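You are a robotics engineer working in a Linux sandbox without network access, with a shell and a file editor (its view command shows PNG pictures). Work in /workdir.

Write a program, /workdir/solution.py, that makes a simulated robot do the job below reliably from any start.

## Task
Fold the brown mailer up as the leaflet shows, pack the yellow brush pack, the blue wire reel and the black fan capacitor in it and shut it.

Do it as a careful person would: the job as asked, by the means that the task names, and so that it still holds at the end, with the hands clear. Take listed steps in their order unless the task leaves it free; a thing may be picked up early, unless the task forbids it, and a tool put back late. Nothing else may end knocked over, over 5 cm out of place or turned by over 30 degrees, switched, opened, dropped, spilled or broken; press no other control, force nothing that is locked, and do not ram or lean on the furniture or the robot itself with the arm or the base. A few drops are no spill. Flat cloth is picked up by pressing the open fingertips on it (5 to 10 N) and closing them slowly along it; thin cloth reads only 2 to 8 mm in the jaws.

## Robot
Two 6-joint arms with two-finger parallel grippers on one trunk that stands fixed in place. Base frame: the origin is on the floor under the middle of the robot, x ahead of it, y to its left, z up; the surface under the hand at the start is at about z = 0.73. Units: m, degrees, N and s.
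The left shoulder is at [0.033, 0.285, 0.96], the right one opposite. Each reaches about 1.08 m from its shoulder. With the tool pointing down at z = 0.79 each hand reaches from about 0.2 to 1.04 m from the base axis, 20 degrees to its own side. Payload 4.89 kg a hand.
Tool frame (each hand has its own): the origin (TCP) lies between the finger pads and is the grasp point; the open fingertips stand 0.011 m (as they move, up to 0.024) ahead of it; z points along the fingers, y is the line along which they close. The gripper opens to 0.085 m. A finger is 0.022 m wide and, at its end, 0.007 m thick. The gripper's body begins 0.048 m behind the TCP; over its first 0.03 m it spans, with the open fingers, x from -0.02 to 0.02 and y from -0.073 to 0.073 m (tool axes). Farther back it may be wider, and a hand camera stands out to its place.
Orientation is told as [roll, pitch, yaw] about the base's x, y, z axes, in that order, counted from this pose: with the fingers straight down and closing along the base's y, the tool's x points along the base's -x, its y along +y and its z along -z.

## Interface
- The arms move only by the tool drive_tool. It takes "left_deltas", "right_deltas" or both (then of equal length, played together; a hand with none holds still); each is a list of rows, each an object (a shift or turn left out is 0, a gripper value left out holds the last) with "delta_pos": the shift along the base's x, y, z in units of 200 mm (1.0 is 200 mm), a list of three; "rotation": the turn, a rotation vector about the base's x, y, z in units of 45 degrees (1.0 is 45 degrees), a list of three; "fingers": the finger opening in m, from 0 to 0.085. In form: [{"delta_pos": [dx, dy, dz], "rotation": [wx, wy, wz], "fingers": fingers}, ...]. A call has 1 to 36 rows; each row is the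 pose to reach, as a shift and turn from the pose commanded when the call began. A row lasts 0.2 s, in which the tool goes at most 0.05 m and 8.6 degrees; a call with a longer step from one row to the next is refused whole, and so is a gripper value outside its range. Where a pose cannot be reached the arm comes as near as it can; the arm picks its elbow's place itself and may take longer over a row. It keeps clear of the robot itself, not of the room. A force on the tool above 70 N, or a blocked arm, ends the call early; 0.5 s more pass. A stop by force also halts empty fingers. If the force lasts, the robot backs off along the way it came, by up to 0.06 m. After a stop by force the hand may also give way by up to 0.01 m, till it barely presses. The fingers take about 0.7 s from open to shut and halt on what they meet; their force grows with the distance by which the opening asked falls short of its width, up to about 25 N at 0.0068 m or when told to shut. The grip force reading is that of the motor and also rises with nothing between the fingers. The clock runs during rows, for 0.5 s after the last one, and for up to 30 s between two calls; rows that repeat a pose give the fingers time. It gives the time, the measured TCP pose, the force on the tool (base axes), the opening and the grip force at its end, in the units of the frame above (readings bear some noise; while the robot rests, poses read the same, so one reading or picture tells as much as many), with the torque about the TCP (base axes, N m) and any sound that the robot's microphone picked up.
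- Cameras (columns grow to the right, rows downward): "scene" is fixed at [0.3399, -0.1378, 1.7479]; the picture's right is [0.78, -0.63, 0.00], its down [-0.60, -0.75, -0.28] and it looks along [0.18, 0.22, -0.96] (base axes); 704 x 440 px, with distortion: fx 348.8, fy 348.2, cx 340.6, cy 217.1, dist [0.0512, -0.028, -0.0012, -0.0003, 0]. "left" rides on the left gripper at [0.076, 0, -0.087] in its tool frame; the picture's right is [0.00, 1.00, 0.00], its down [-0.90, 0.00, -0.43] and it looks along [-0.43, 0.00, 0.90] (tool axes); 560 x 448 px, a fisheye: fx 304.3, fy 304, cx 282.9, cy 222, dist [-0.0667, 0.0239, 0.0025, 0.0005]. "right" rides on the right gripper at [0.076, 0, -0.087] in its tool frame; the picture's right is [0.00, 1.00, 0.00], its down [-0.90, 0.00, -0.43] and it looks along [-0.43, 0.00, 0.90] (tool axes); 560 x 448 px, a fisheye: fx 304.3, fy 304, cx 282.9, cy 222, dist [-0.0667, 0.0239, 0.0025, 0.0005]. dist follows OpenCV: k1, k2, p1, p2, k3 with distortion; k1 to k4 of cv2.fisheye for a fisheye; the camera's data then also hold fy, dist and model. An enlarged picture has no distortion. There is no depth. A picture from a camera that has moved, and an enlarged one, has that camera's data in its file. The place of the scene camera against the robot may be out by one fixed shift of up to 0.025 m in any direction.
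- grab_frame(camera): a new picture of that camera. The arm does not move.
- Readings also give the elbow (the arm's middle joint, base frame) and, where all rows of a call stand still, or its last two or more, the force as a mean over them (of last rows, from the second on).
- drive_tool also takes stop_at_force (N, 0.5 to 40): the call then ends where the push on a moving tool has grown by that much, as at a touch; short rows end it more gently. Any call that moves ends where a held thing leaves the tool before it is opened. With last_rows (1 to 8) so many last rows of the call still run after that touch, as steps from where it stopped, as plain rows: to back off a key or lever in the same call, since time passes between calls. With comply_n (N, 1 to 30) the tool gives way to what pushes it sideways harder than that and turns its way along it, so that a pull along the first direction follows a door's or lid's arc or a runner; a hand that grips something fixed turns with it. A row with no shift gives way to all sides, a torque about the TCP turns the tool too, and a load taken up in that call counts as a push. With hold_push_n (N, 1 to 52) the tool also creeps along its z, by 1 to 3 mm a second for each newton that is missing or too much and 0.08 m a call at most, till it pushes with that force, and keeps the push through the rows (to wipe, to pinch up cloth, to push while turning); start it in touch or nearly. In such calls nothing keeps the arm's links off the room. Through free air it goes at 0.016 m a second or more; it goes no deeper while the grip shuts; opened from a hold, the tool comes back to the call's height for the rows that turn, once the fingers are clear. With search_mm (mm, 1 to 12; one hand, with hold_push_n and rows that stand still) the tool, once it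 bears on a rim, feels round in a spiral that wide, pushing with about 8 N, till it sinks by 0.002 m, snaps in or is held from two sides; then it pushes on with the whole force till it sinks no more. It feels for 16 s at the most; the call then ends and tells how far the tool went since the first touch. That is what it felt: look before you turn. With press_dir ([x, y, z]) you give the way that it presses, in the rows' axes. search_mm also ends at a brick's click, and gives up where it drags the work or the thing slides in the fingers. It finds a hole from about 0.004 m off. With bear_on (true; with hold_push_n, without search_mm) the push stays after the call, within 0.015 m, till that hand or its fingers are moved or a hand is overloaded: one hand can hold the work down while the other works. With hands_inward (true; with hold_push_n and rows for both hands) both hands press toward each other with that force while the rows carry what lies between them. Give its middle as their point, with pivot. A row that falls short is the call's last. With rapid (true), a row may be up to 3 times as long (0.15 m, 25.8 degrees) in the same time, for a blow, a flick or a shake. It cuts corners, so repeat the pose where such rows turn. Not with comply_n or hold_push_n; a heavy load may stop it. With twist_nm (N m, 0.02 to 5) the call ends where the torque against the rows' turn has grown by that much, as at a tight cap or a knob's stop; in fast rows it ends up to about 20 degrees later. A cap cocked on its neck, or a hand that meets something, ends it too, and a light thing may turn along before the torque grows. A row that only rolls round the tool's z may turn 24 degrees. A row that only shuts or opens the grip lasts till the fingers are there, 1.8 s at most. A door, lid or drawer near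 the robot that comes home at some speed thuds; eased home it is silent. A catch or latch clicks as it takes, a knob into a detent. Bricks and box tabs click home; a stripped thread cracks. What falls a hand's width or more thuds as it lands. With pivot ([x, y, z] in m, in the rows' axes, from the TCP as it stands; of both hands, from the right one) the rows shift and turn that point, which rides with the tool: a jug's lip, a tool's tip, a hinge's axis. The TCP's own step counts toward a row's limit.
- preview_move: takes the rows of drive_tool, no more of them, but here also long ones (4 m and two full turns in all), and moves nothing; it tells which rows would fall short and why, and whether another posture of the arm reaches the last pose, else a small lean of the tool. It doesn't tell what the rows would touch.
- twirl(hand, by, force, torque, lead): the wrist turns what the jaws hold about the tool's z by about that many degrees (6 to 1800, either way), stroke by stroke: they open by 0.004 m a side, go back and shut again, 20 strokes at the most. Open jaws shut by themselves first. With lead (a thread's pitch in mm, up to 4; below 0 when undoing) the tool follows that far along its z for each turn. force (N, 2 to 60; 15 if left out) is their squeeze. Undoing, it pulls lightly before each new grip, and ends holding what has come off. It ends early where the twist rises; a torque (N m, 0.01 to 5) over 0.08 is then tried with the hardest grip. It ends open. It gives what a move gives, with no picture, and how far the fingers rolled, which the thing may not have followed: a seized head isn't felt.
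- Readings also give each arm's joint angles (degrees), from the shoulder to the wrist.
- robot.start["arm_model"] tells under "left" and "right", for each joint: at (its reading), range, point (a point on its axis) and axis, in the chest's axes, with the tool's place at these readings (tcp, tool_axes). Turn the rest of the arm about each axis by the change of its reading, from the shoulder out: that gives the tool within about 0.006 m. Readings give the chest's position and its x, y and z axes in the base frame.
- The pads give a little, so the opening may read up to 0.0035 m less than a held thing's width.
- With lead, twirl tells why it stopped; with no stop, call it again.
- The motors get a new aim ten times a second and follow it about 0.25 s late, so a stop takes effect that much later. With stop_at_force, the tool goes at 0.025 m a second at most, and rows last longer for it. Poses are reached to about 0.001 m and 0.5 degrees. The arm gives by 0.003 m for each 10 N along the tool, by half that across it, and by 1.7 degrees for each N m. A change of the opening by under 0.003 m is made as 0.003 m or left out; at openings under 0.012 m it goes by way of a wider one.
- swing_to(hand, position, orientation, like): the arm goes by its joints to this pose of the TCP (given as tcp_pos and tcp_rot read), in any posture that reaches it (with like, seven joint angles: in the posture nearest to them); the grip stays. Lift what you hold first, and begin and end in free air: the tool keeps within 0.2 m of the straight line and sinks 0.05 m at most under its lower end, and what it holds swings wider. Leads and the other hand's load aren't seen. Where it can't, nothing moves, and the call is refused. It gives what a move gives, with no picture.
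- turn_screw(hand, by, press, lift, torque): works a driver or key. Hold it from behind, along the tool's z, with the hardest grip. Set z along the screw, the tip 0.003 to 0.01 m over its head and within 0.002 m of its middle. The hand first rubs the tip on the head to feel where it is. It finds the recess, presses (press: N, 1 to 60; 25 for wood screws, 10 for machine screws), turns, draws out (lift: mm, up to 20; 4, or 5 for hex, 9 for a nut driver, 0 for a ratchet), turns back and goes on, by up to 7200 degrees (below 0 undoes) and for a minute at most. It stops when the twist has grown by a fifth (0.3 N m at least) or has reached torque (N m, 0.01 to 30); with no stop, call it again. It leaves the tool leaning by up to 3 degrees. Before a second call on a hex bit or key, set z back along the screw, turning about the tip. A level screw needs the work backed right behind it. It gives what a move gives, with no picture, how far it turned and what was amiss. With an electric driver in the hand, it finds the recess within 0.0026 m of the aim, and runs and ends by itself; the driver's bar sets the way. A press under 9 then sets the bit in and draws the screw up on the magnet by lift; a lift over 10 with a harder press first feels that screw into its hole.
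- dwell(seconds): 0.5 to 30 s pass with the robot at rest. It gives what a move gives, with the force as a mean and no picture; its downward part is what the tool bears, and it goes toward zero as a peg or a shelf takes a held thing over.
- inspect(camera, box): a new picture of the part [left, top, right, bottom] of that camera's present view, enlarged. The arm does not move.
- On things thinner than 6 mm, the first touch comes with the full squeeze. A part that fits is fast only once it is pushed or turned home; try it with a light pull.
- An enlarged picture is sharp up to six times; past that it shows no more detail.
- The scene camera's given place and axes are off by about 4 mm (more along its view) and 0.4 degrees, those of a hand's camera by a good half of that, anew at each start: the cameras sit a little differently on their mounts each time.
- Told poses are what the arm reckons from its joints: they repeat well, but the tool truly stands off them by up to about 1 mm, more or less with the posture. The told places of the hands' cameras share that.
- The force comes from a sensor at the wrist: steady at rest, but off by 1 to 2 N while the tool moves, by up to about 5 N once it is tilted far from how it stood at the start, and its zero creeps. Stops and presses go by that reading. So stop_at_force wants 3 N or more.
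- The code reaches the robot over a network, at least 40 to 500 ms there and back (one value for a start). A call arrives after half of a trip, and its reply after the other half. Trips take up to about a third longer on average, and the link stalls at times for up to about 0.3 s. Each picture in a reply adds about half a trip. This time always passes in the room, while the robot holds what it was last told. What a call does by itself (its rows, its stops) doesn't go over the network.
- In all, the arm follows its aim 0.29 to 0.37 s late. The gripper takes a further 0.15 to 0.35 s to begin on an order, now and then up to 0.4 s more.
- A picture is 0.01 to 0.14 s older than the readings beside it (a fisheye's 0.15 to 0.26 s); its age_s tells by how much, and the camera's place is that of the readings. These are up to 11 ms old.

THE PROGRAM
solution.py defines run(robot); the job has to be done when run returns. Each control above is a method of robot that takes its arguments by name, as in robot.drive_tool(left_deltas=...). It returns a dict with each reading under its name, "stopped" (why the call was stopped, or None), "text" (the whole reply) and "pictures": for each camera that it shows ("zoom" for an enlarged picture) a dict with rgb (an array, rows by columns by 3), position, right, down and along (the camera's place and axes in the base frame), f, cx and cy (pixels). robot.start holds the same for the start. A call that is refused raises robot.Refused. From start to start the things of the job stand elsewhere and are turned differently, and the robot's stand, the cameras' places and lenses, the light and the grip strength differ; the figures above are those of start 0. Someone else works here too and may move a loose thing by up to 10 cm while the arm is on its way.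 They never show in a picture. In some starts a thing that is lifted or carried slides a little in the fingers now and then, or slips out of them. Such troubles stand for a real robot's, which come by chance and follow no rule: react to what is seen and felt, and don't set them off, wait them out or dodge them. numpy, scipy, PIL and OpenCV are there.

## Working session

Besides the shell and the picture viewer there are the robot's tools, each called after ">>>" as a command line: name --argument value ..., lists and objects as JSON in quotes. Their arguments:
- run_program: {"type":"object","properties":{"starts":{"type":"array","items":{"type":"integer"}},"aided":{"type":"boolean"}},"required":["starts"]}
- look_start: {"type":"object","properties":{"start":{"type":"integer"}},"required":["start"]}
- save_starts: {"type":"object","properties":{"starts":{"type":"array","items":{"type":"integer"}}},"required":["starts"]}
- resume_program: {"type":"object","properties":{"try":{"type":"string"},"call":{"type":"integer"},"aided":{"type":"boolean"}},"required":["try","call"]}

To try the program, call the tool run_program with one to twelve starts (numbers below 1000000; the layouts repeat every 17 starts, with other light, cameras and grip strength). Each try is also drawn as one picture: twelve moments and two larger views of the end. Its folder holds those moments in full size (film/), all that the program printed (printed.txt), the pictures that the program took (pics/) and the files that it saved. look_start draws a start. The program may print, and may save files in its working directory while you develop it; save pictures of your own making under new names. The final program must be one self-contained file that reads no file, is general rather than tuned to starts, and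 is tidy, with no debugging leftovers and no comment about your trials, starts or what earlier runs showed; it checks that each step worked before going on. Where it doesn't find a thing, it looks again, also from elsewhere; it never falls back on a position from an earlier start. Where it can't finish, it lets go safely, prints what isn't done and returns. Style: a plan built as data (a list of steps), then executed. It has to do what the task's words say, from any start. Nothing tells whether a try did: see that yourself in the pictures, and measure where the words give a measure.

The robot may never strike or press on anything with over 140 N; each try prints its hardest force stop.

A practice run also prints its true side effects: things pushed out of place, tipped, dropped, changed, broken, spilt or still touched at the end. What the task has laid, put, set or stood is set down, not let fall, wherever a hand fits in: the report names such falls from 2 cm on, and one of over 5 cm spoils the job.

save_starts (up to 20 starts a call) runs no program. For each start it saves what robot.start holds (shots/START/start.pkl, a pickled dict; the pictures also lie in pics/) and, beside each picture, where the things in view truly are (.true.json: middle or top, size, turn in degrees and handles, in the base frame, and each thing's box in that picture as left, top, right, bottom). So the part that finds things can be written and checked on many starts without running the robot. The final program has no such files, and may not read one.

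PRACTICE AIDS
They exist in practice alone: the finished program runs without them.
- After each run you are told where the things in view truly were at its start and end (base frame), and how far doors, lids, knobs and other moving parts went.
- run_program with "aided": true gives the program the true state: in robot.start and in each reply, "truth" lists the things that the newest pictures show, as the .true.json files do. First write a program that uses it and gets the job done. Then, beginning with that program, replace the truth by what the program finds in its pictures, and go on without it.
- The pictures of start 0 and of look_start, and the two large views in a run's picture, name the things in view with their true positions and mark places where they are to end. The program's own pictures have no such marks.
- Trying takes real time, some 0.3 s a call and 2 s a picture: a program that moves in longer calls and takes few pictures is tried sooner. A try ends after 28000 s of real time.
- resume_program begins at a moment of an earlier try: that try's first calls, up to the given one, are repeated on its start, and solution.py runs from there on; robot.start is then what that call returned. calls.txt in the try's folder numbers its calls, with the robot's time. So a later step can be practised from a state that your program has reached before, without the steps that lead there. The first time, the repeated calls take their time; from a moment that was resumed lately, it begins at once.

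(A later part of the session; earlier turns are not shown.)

View /workdir/m1.png

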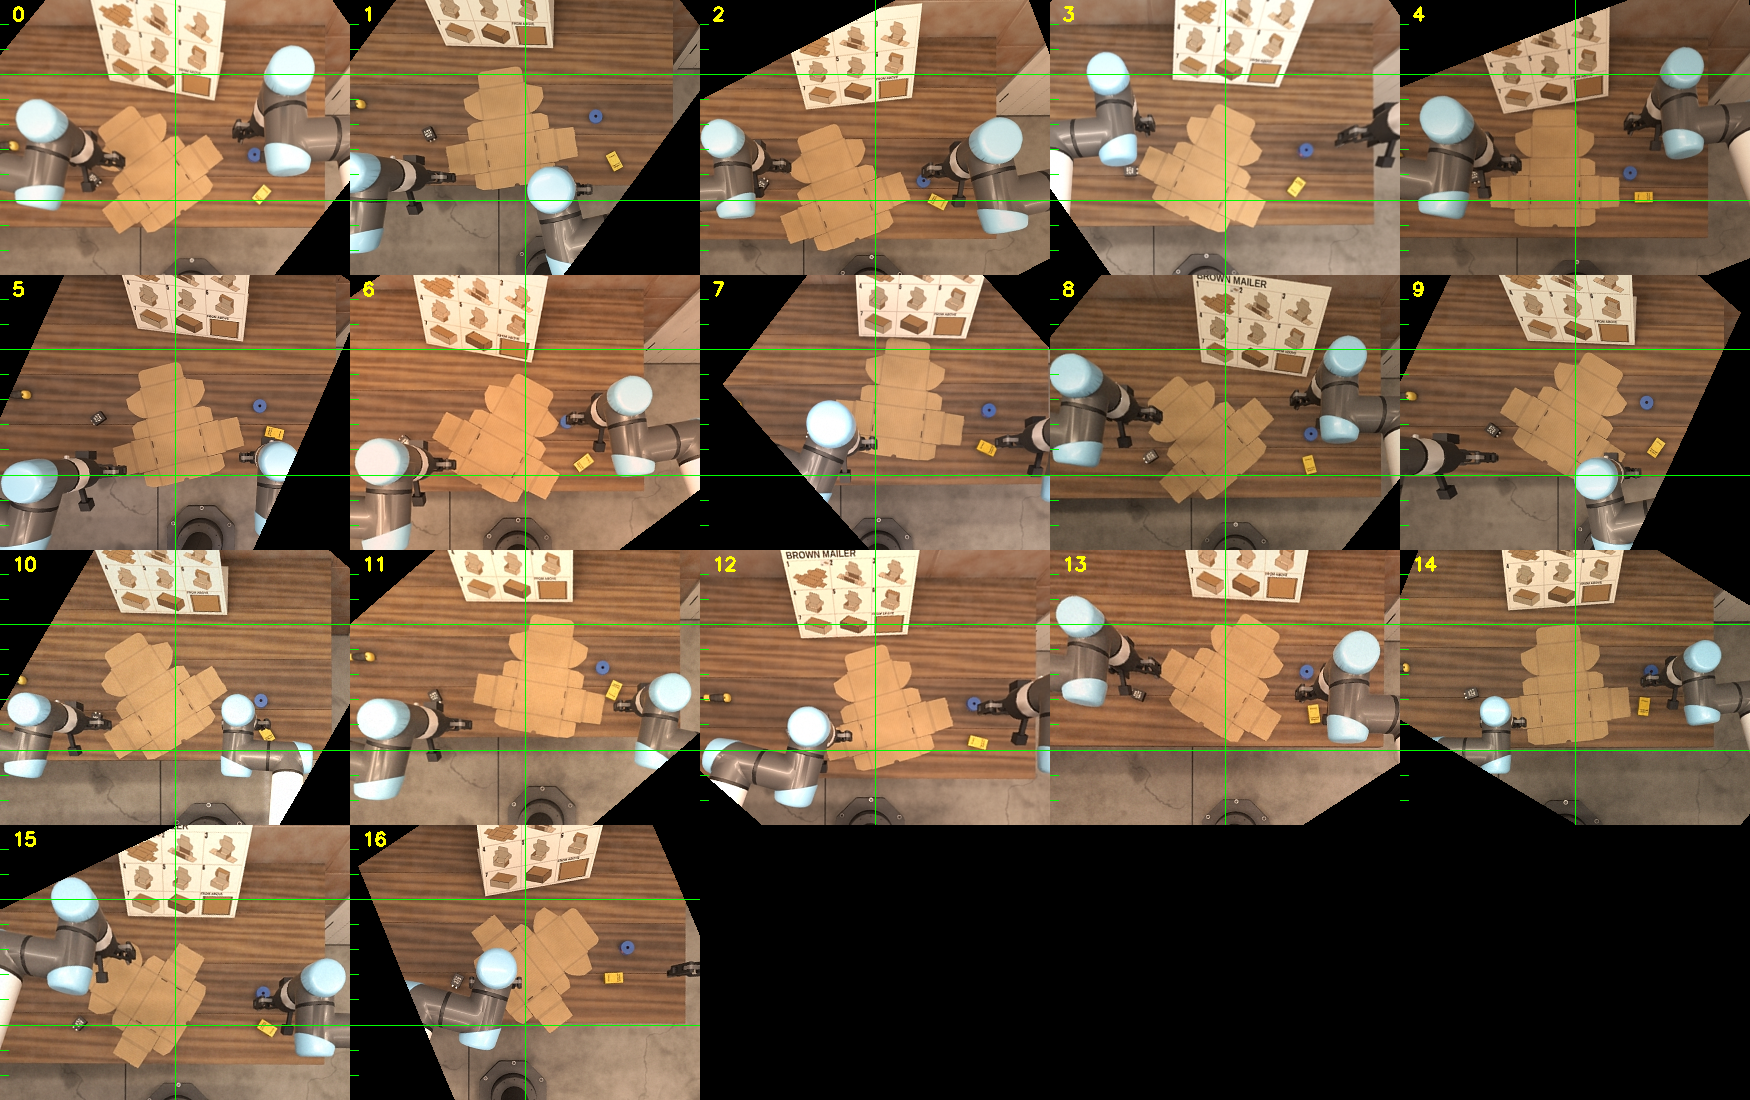

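```bash
cd /workdir; ls; cat lib.py; cat vis.py; cat mk.sh; ls ex runs
```

```text
ex
geom.py
lib.py
m1.png
m2.png
mk.sh
pics
runs
shots
show_truth.py
solution.py
start0
table.py
vis.py
import numpy as np, json, pickle, cv2
from PIL import Image
from scipy.spatial.transform import Rotation as Rot
np.set_printoptions(precision=1,suppress=True,linewidth=200)
R0=np.diag([-1.,1,-1])
def unit(v): v=np.asarray(v,float); return v/np.linalg.norm(v)
def rv(axis,deg): return Rot.from_rotvec(unit(axis)*np.radians(deg)).as_matrix()
def rpy2R(a): return Rot.from_euler('xyz',a,degrees=True).as_matrix()@R0
def R2rpy(R): return Rot.from_matrix(R@R0).as_euler('xyz',degrees=True).tolist()
def tip_ahead(w): return 0.011+np.sqrt(0.057**2-(0.0375-(0.0853-w)/2)**2)-0.043
SH={'front wall':'F','back wall':'B','lid':'lid','tuck flap':'tuck','left front ear':'lfe','right front ear':'rfe','left back ear':'lbe','right back ear':'rbe','left outer wall':'lo','left wall top':'lt','left inner wall':'li','right outer wall':'ro','right wall top':'rt','right inner wall':'ri','left lid wing':'lw','right lid wing':'rw'}
class Bot:
    def __init__(s,robot):
        s.r=robot; s.last=robot.start; s.cmd={}; s.w={}; s.n=0
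        for h in('left','right'): s.sync(h); s.w[h]=min(0.085,max(0,s.last[h+'_gripper_width']))
    def pose(s,h): return np.array(s.last[h+'_tcp_pos']),rpy2R(s.last[h+'_tcp_rot'])
    def sync(s,h): s.cmd[h]=s.pose(h)
    def F(s,h): return np.array(s.last[h+'_contact_force'])
    def swing(s,h,p,R):
        s.last=s.r.swing_to(hand=h,position=list(map(float,p)),orientation=R2rpy(R)); s.cmd[h]=(np.array(p,float),R)
    def rows(s,h,path):
        p0,Ra=s.cmd[h]; out=[]
        for p,R,w in path:
            d={'delta_pos':((p-p0)/0.2).tolist(),'rotation':(Rot.from_matrix(R@Ra.T).as_rotvec()/np.radians(45)).tolist()}
            if w is not None: d['fingers']=float(w)
            out.append(d)
        return out
    def dense(s,keys,step,ang):
        """keys: dict hand -> list of (p,R,w) of equal length"""
        out={h:[] for h in keys}; cur={h:s.cmd[h] for h in keys}
        for i in range(len(next(iter(keys.values())))):
            n=1
            for h in keys:
                p,R,w=keys[h][i]; n=max(n,int(np.ceil(np.linalg.norm(p-cur[h][0])/step-1e-6)),int(np.ceil(np.degrees(Rot.from_matrix(R@cur[h][1].T).magnitude())/ang-1e-6)))
            for h in keys:
                p,R,w=keys[h][i]; r=Rot.from_matrix(R@cur[h][1].T).as_rotvec()
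                for k in range(1,n+1): out[h].append((cur[h][0]+(p-cur[h][0])*k/n,Rot.from_rotvec(r*k/n).as_matrix()@cur[h][1],w))
                cur[h]=(p,R)
        return out
    def go(s,step=0.04,ang=8,opts={},**keys):
        D=s.dense(keys,step,ang); N=len(next(iter(D.values())))
        for i in range(0,N,36):
            s.last=s.r.drive_tool(**{h+'_deltas':s.rows(h,D[h][i:i+36]) for h in D},**opts)
            for h in D:
                p,R,w=D[h][i:i+36][-1]; s.cmd[h]=(p,R)
                for q in D[h][i:i+36]:
                    if q[2] is not None: s.w[h]=q[2]
            extra=[l for l in s.last['text'].split('\n') if not l.startswith(('left_','right_','clock','chest','right joints','left joints'))]
            ex=' '.join(extra).replace("the force on the tool changed by as much as was asked; the commanded pose now lies on the row's line, as far along as the tool got",'touch')
            if ex: print('   !',ex[:300])
            if s.last['stopped'] or 'hold_push_n' in opts:
                for h in D: s.sync(h)
                if s.last['stopped']: return s.last['stopped']
    def shift(s,h,d,**k):
        p,R=s.cmd[h]; return s.go(**{h:[(p+np.array(d,float),R,None)]},**k)
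    def grip(s,h,w):
        p,R=s.cmd[h]; return s.go(**{h:[(p,R,w)]})
    def pic(s,cam,name,box=None):
        r=s.r.grab_frame(camera=cam) if box is None else s.r.inspect(camera=cam,box=[int(b) for b in box])
        p=r['pictures'][cam if box is None else 'zoom']; s.last.update({k:v for k,v in r.items() if k=='truth'})
        if name: Image.fromarray(p['rgb']).save(name+'.png')
        return p
    def truth(s): return {t['name']:t for t in s.last.get('truth',[])}
    def ang(s):
        t=s.truth(); m=t.get('brown mailer',{})
        return ' '.join(f"{v}={t['brown mailer '+k]['now']:.0f}" for k,v in SH.items() if 'brown mailer '+k in t and abs(t['brown mailer '+k]['now'])>0.4)+f" | {' '.join(str(int(round(x*1000))) for x in m.get('centre',[]))} {m.get('yaw')} t{m.get('tilt')}"
def axes(z,y):
    z=unit(z); y=np.asarray(y,float); y=unit(y-z*(y@z)); return np.stack([np.cross(y,z),y,z],1)
class Frame:
    """mailer frame, mm, z=0 on the table"""
    def __init__(s,c,yaw,z=0.73): s.o=np.array([c[0],c[1],z]); s.R=rv([0,0,1],yaw)
    def P(s,q): return s.o+s.R@np.asarray(q,float)/1000
    def inv(s,p): return s.R.T@(p-s.o)*1000
    def key(s,q,Rm,w=0.0,off=(0,0,0)):
        """the tool point off (mm from the middle of the fingertips) at q"""
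        R=s.R@Rm; return s.P(q)-R@(np.array([0,0,tip_ahead(w)])+np.array(off)/1000),R,w
def tipin(b,M,h,off=(0,0,0)):
    p,R=b.pose(h); return M.inv(p+R@(np.array([0,0,tip_ahead(b.w[h])])+np.array(off)/1000))
def rep(b,M,h,tag='',off=(0,0,0)):
    print(f"{tag} {h[0]} tip",tipin(b,M,h,off),'F',M.R.T@np.array(b.last.get(h+'_mean force',b.last[h+'_contact_force'])),b.ang())
import numpy as np, cv2
def project(p, X):
    d=np.asarray(X,float)-p['position']
    x=d@p['right']; y=d@p['down']; z=d@p['along']
    m=p.get('model'); f=p['f']; fy=p.get('fy',f)
    if m=='fisheye':
        r=np.hypot(x,y); th=np.arctan2(r,z); k=p['dist']; t2=th*th
        s=th*(1+t2*(k[0]+t2*(k[1]+t2*(k[2]+t2*k[3]))))/np.maximum(r,1e-9)
        a,b=x*s,y*s
    else:
        z=np.maximum(z,1e-3); a,b=x/z,y/z
        if m=='radial':
            k1,k2,p1,p2,k3=p['dist']; r2=a*a+b*b; g=1+r2*(k1+r2*(k2+r2*k3))
            a,b=a*g+2*p1*a*b+p2*(r2+2*a*a), b*g+p1*(r2+2*b*b)+2*p2*a*b
    return np.stack([f*a+p['cx'],fy*b+p['cy']],-1)
def ortho(p,c,yaw,z,ur,vr,res):
    u=np.arange(ur[0],ur[1],res); v=np.arange(vr[1],vr[0],-res)
    U,V=np.meshgrid(u,v); a=np.radians(yaw)
    X=np.stack([c[0]+U*np.cos(a)-V*np.sin(a),c[1]+U*np.sin(a)+V*np.cos(a),np.full_like(U,z)],-1)
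    q=project(p,X).astype(np.float32)
    h,w=p['rgb'].shape[:2]
    ok=(q[...,0]>1)&(q[...,0]<w-2)&(q[...,1]>1)&(q[...,1]<h-2)
    return cv2.remap(p['rgb'],q[...,0],q[...,1],cv2.INTER_CUBIC),ok
#!/bin/bash
cd /workdir; cat vis.py lib.py "$@" > solution.py
ex:
e1.py
e2.py
e3.py
e4.py

runs:
002_start9
003_start9
004_start4
005_start4
006_start4
007_start4
008_start4
009_start4
010_start4
011_start4
012_start4
013_start4
014_start4
015_start4
```

```bash
cd /workdir; cat ex/e3.py; cat ex/e4.py; cat geom.py; cat shots/4/pics/*scene*.true.json | head -120
```

```text
def run(robot):
    b=Bot(robot); M=Frame((0.53,0.081),-89.7,0.7294)
    b.go(left=[(np.array([0.5,0.45,1.0]),R0,0.085)],right=[(np.array([0.5,-0.4,1.0]),R0,0)])
    b.pic('scene',None)
    RL=rv([1,0,0],-30)@axes([0,0,-1],[-1,0,0]); W=0.085
    b.go(left=[M.key([-10,25,60],RL,W),M.key([-10,25,14],RL,W)])
    b.go(left=[M.key([-10,25,-5],RL,W)],opts={'stop_at_force':8})
    b.shift('left',[0,0,-0.009]); rep(b,M,'left','hold')
    RR=axes([0,0,-1],[0,1,0]); o=(0,5,0); U=25
    b.go(right=[M.key([U,-145,60],RR,0,o),M.key([U,-145,0.0],RR,0,o)])
    for u in (137,135,133,132,131,130,129):
        b.go(right=[M.key([U,-u,0.0],RR,0,o)]*3); rep(b,M,'right',f'u{u}',o)
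        if abs((M.R.T@b.F('right'))[1])>8: break
    r=u-64
    def K(a,r,tilt=0,z0=0.0): return M.key([U,-64-r*np.cos(np.radians(a)),z0+r*np.sin(np.radians(a))],rv([1,0,0],tilt)@RR,0,o)
    for a in (10,20,30,40,50,60):
        b.go(right=[K(a-5,r,0,a/40)]+[K(a,r,0,a/40)]*2,step=0.01); rep(b,M,'right',f'a{a}',o)
        if b.truth()['brown mailer front wall']['now']<a/3: return
    b.go(right=[K(60,85,0),K(30,95,0)],step=0.01); rep(b,M,'right',f'off',o)
def run(robot):
    b=Bot(robot); M=Frame((0.533,0.081),-89.3,0.7294)
    RR=axes([0,0,-1],[-1,0,0]); o=(-11,0,0); U=65
    def K(a,r,tilt=0,z0=1.5,t=1.5,o=o):
        a=np.radians(a); return M.key([U,-64-r*np.cos(a)-t*np.sin(a),z0+r*np.sin(a)-t*np.cos(a)],rv([1,0,0],tilt)@RR,0,o)
    A=lambda: b.truth()['brown mailer front wall']['now']
    b.go(right=[K(40,130,0),K(30,130,0),K(12,100,40),K(13,64,40)])
    b.go(right=[K(a,62,40) for a in (20,30,40,50,60)],step=0.02)
    for top,back,hold in ((141,65,0),(141,65,0),(141,65,5),(141,65,10),(141,70,30),(141,70,60)):
        b.go(right=[K(a,56,30) for a in np.arange(A(),top,20)]+[K(top,56,30)]*2,step=0.03); a=A()
        for k in range(0,hold,30): b.last=robot.dwell(seconds=min(30,hold))
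        b.go(right=[K(a,58,30) for a in np.arange(top,back,-12)]+[K(back,58,30)]*2,step=0.03); print(a,hold,b.ang())
    def E(a,s=48,h=22,wall=90):
        n=np.array([np.sin(np.radians(a)),-np.cos(np.radians(a)),0]); d=np.array([np.cos(np.radians(a)),np.sin(np.radians(a)),0])
        q=np.array([100,-64,h])+s*d+1.5*n
        R=axes(-np.array([0,0,1])*np.cos(0.3)-n*np.sin(0.3),-d)
        return M.key(q,R,0,(-11,0,0))
    b.go(right=[K(60,90,20),E(-25)])
    for top,back in ((90,30),(130,50),(170,70)):
        b.go(right=[E(a) for a in list(np.arange(back-30,top,7.5))+[top]*2],step=0.02); rep(b,M,'right',f'EAR {top}')
        b.go(right=[E(a) for a in list(np.arange(top,back,-7.5))+[back]*2],step=0.02); rep(b,M,'right',f'released')
    b.pic('scene','s1',[250,130,480,300])
import json,glob,numpy as np,collections
acc=collections.defaultdict(lambda: collections.defaultdict(list))
for s in range(17):
    seen={}
    for f in glob.glob(f'shots/{s}/pics/*.true.json'):
        for t in json.load(open(f))['things']: seen[t['name']]=t
    m=seen['brown mailer']; c=np.array(m['centre']); a=np.radians(m['yaw'])
    # refine yaw
    if 'brown mailer left inner wall' in seen:
        d=c-np.array(seen['brown mailer left inner wall']['centre']); a=np.arctan2(d[1],d[0])
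    R=np.array([[np.cos(a),np.sin(a),0],[-np.sin(a),np.cos(a),0],[0,0,1]])
    for n,t in seen.items():
        for k in ('centre','pivot','top'):
            if k in t: acc[n][k].append(R@(np.array(t[k])-c))
        if 'handles' in t:
            for i,h in enumerate(t['handles']): acc[n][f'h{i}'].append(R@(np.array(h)-c))
        if 'axis' in t: acc[n]['axis'].append(R@np.array(t['axis'])/1000)
    print(s,np.degrees(a).round(1),{n:(R@(np.array(seen[n]['centre'])-c)*1000).round()[:2].tolist() for n in ('yellow brush pack','blue wire reel','black fan capacitor','leaflet') if n in seen}, set(seen)-set(k for k in seen if 'mailer' in k))
for n in sorted(acc):
    print(n,{k:((np.mean(v,0)*1000).round(1).tolist(),len(v)) for k,v in acc[n].items()})
{"time_s": 0.0, "things": [{"name": "brown mailer", "centre": [0.53, 0.081, 0.731], "size": [0.206, 0.128, 0.003], "yaw": -90.0, "tilt": 0, "foot_top_z": [0.73, 0.733], "box": [289, 176, 383, 251]}, {"name": "yellow brush pack", "centre": [0.509, -0.268, 0.738], "size": [0.04, 0.07, 0.016], "yaw": -179.0, "tilt": 0, "foot_top_z": [0.73, 0.746], "box": [449, 257, 483, 283]}, {"name": "brown mailer inside", "top": [0.534, 0.081, 0.733], "size": [0.162, 0.101], "yaw": -90.0}, {"name": "blue wire reel", "centre": [0.604, -0.215, 0.738], "size": [0.052, 0.052, 0.017], "yaw": -136.0, "tilt": 0, "foot_top_z": [0.73, 0.747], "box": [446, 216, 468, 238]}, {"name": "black fan capacitor", "centre": [0.59, 0.395, 0.738], "size": [0.038, 0.055, 0.017], "yaw": 106.0, "tilt": 0, "foot_top_z": [0.73, 0.747], "box": [223, 141, 239, 159]}, {"name": "brown mailer right inner wall", "centre": [0.531, -0.138, 0.731], "handles": [[0.531, -0.166, 0.731]], "moves": "turns", "axis": [-1.0, -0.01, 0.0], "pivot": [0.531, -0.102, 0.731], "now": 0.0, "shut_open":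 [90.0, 0.0], "box": [396, 215, 438, 269]}, {"name": "brown mailer right back ear", "centre": [0.63, -0.047, 0.731], "handles": [[0.626, -0.07, 0.731]], "moves": "turns", "axis": [-1.0, -0.01, 0.0], "pivot": [0.632, -0.018, 0.731], "now": 0.0, "shut_open": [90.0, 0.0], "box": [382, 179, 411, 210]}, {"name": "brown mailer right wall top", "centre": [0.531, -0.099, 0.731], "moves": "turns", "axis": [-1.0, -0.01, 0.0], "pivot": [0.531, -0.095, 0.731], "now": 0.0, "shut_open": [90.0, 0.0], "box": [394, 215, 412, 260]}, {"name": "brown mailer right lid wing", "centre": [0.73, -0.037, 0.731], "handles": [[0.743, -0.066, 0.731]], "moves": "turns", "axis": [-1.0, -0.01, 0.0], "pivot": [0.728, -0.01, 0.731], "now": 0.0, "shut_open": [90.0, 0.0], "box": [389, 137, 423, 177]}, {"name": "brown mailer right outer wall", "centre": [0.531, -0.059, 0.731], "moves": "turns", "axis": [-1.0, -0.01, 0.0], "pivot": [0.53, -0.022, 0.731], "now": 0.0, "shut_open": [90.0, 0.0], "box": [366, 204, 410, 261]}, {"name": "brown mailer left outer wall", "centre": [0.529, 0.221, 0.731], "moves": "turns", "axis": [1.0, 0.01, 0.0], "pivot": [0.529, 0.185, 0.731], "now": 0.0, "shut_open": [90.0, 0.0], "box": [262, 166, 308, 221]}, {"name": "brown mailer left wall top", "centre": [0.529, 0.261, 0.731], "moves": "turns", "axis": [1.0, 0.01, 0.0], "pivot": [0.529, 0.258, 0.731], "now": 0.0, "shut_open": [90.0, 0.0], "box": [260, 167, 282, 211]}, {"name": "brown mailer left front ear", "centre": [0.43, 0.21, 0.731], "handles": [[0.434, 0.233, 0.731]], "moves": "turns", "axis": [1.0, 0.01, 0.0], "pivot": [0.428, 0.181, 0.731], "now": -0.0, "shut_open": [90.0, 0.0], "box": [260, 215, 290, 248]}, {"name": "brown mailer left inner wall", "centre": [0.529, 0.3, 0.731], "handles": [[0.528, 0.329, 0.731]], "moves":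 "turns", "axis": [1.0, 0.01, 0.0], "pivot": [0.529, 0.264, 0.731], "now": 0.0, "shut_open": [90.0, 0.0], "box": [236, 159, 279, 210]}, {"name": "brown mailer left back ear", "centre": [0.628, 0.211, 0.731], "handles": [[0.624, 0.234, 0.731]], "moves": "turns", "axis": [1.0, 0.01, 0.0], "pivot": [0.63, 0.182, 0.731], "now": 0.0, "shut_open": [90.0, 0.0], "box": [290, 149, 319, 175]}, {"name": "brown mailer front wall", "centre": [0.429, 0.081, 0.731], "moves": "turns", "axis": [-0.01, 1.0, 0.0], "pivot": [0.466, 0.081, 0.731], "now": 0.0, "shut_open": [90.0, 0.0], "box": [279, 222, 364, 277]}]}
```

View /workdir/start0/pics/000_scene.png

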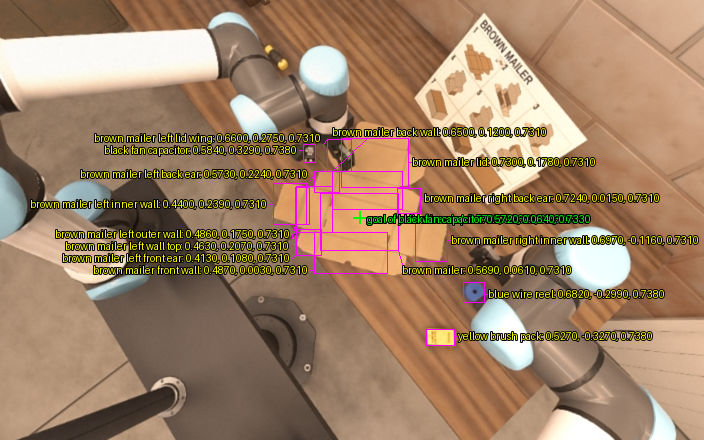

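```bash
cd /workdir; ls runs/002_start9 runs/002_start9/pics runs/003_start9 runs/003_start9/pics runs/015_start4; cat runs/015_start4/calls.txt | tail -5; nproc; free -g
```

```text
runs/002_start9:
a_zoom.png
b_right.png
c_right.png
calls.txt
d0_zoom.png
d1_zoom.png
d2_zoom.png
d3_zoom.png
d4_zoom.png
d5_zoom.png
film
film.png
pics
printed.txt
solution.py

runs/002_start9/pics:
000_left.json
000_left.png
000_right.json
000_right.png
000_scene.json
000_scene.png
001_zoom.json
001_zoom.png
004_right.json
004_right.png
007_right.json
007_right.png
008_zoom.json
008_zoom.png
009_zoom.json
009_zoom.png
010_zoom.json
010_zoom.png
011_zoom.json
011_zoom.png
012_zoom.json
012_zoom.png
013_zoom.json
013_zoom.png

runs/003_start9:
c2_right.png
c_right.png
calls.txt
d0_zoom.png
d10_zoom.png
d11_zoom.png
d1_zoom.png
d2_zoom.png
d3_zoom.png
d4_zoom.png
d5_zoom.png
d6_zoom.png
d7_zoom.png
d8_zoom.png
d9_zoom.png
e0_zoom.png
e1_zoom.png
e2_zoom.png
e3_zoom.png
e4_zoom.png
e5_zoom.png
f_zoom.png
film
film.png
pics
printed.txt
s_scene.png
solution.py

runs/003_start9/pics:
000_left.json
000_left.png
000_right.json
000_right.png
000_scene.json
000_scene.png
003_right.json
003_right.png
006_right.json
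006_right.png
007_zoom.json
007_zoom.png
008_zoom.json
008_zoom.png
009_zoom.json
009_zoom.png
010_zoom.json
010_zoom.png
011_zoom.json
011_zoom.png
012_zoom.json
012_zoom.png
013_zoom.json
013_zoom.png
014_zoom.json
014_zoom.png
015_zoom.json
015_zoom.png
016_zoom.json
016_zoom.png
017_zoom.json
017_zoom.png
019_zoom.json
019_zoom.png
021_scene.json
021_scene.png
022_zoom.json
022_zoom.png
023_zoom.json
023_zoom.png
024_zoom.json
024_zoom.png
025_zoom.json
025_zoom.png
026_zoom.json
026_zoom.png
027_zoom.json
027_zoom.png
028_zoom.json
028_zoom.png

runs/015_start4:
calls.txt
film
film.png
pics
printed.txt
s1.png
solution.py
41 187.0 s drive_tool
42 190.4 s drive_tool
43 195.5 s drive_tool
44 199.5 s drive_tool
45 199.8 s inspect
2
               total        used        free      shared  buff/cache   available
Mem:               3           0           3           0           0           3
Swap:              0           0           0
```

View /workdir/runs/003_start9/f_zoom.png

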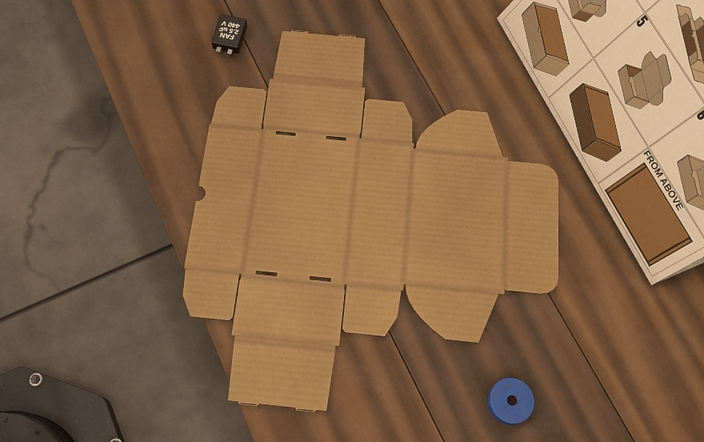

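```bash
cd /workdir; python3 - <<'E'
from PIL import Image
ims=[Image.open(f'runs/003_start9/e{i}_zoom.png') for i in range(6)]
print([i.size for i in ims])
W=Image.new('RGB',(1500,800))
for k,i in enumerate(ims): W.paste(i.resize((500,400)),((k%3)*500,(k//3)*400))
W.save('m1.png')
E
python3 - <<'E'
import pickle
s=pickle.load(open('/workdir/shots/4/start.pkl','rb'))
print(s.keys()); print(s['arm_model'])
E
```

```text
[(704, 442), (704, 442), (704, 442), (704, 442), (704, 442), (704, 442)]
dict_keys(['stopped', 'text', 'clock', 'left_tcp_pos', 'left_tcp_rot', 'left_contact_force', 'left_wrist_torque', 'left_gripper_width', 'left_finger_force', 'left_joint angles', 'left_elbow', 'right_tcp_pos', 'right_tcp_rot', 'right_contact_force', 'right_wrist_torque', 'right_gripper_width', 'right_finger_force', 'right_joint angles', 'right_elbow', 'chest position', 'chest axes', 'pictures', 'arm_model'])
{'left': {'at': [9.29, 0.68, 0.0, 101.45, 102.14, 90.0, 9.3], 'range': [[-170.0, 170.0], [-95.0, 112.0], [0.0, 0.0], [2.0, 164.0], [-66.0, 273.0], [-170.0, 170.0], [-175.0, 175.0]], 'point': [[0.06, 0.42, 0.0], [0.0377, 0.2838, 0.0], [0.0377, 0.2838, 0.0], [0.0639, 0.4123, 0.425], [0.4421, 0.3504, 0.3426], [0.4216, 0.2251, 0.3426], [0.5203, 0.2089, 0.2426]], 'axis': [[0.0, 0.0, -1.0], [0.1614, 0.9869, 0.0], [0.0, 0.0, 0.0], [0.1614, 0.9869, 0.0], [-0.1614, -0.9869, 0.0], [0.9869, -0.1614, 0.0002], [-0.0001, 0.0, 1.0]], 'slides': [False, False, False, False, False, False, False], 'tcp': [0.5203, 0.2089, 0.1006], 'tool_axes': [[-1.0, -0.0001, -0.0001], [-0.0001, 1.0, 0.0], [0.0001, 0.0, -1.0]]}, 'right': {'at': [6.67, 21.1, 0.0, 88.79, 109.94, 89.98, 6.58], 'range': [[-170.0, 170.0], [-95.0, 112.0], [0.0, 0.0], [2.0, 164.0], [-66.0, 273.0], [-170.0, 170.0], [-175.0, 175.0]], 'point':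 [[0.06, -0.42, 0.0], [0.044, -0.2829, 0.0], [0.044, -0.2829, 0.0], [0.2111, -0.3953, 0.3965], [0.5773, -0.3525, 0.2632], [0.5625, -0.2264, 0.2632], [0.6619, -0.2147, 0.1632]], 'axis': [[0.0, 0.0, 1.0], [-0.1161, 0.9932, 0.0], [0.0, 0.0, 0.0], [-0.1161, 0.9932, 0.0], [0.1161, -0.9932, 0.0], [-0.9932, -0.1161, -0.0009], [0.0008, 0.0004, -1.0]], 'slides': [False, False, False, False, False, False, False], 'tcp': [0.662, -0.2147, 0.0212], 'tool_axes': [[-1.0, -0.0014, -0.0008], [-0.0014, 1.0, 0.0004], [0.0008, 0.0004, -1.0]]}}
```

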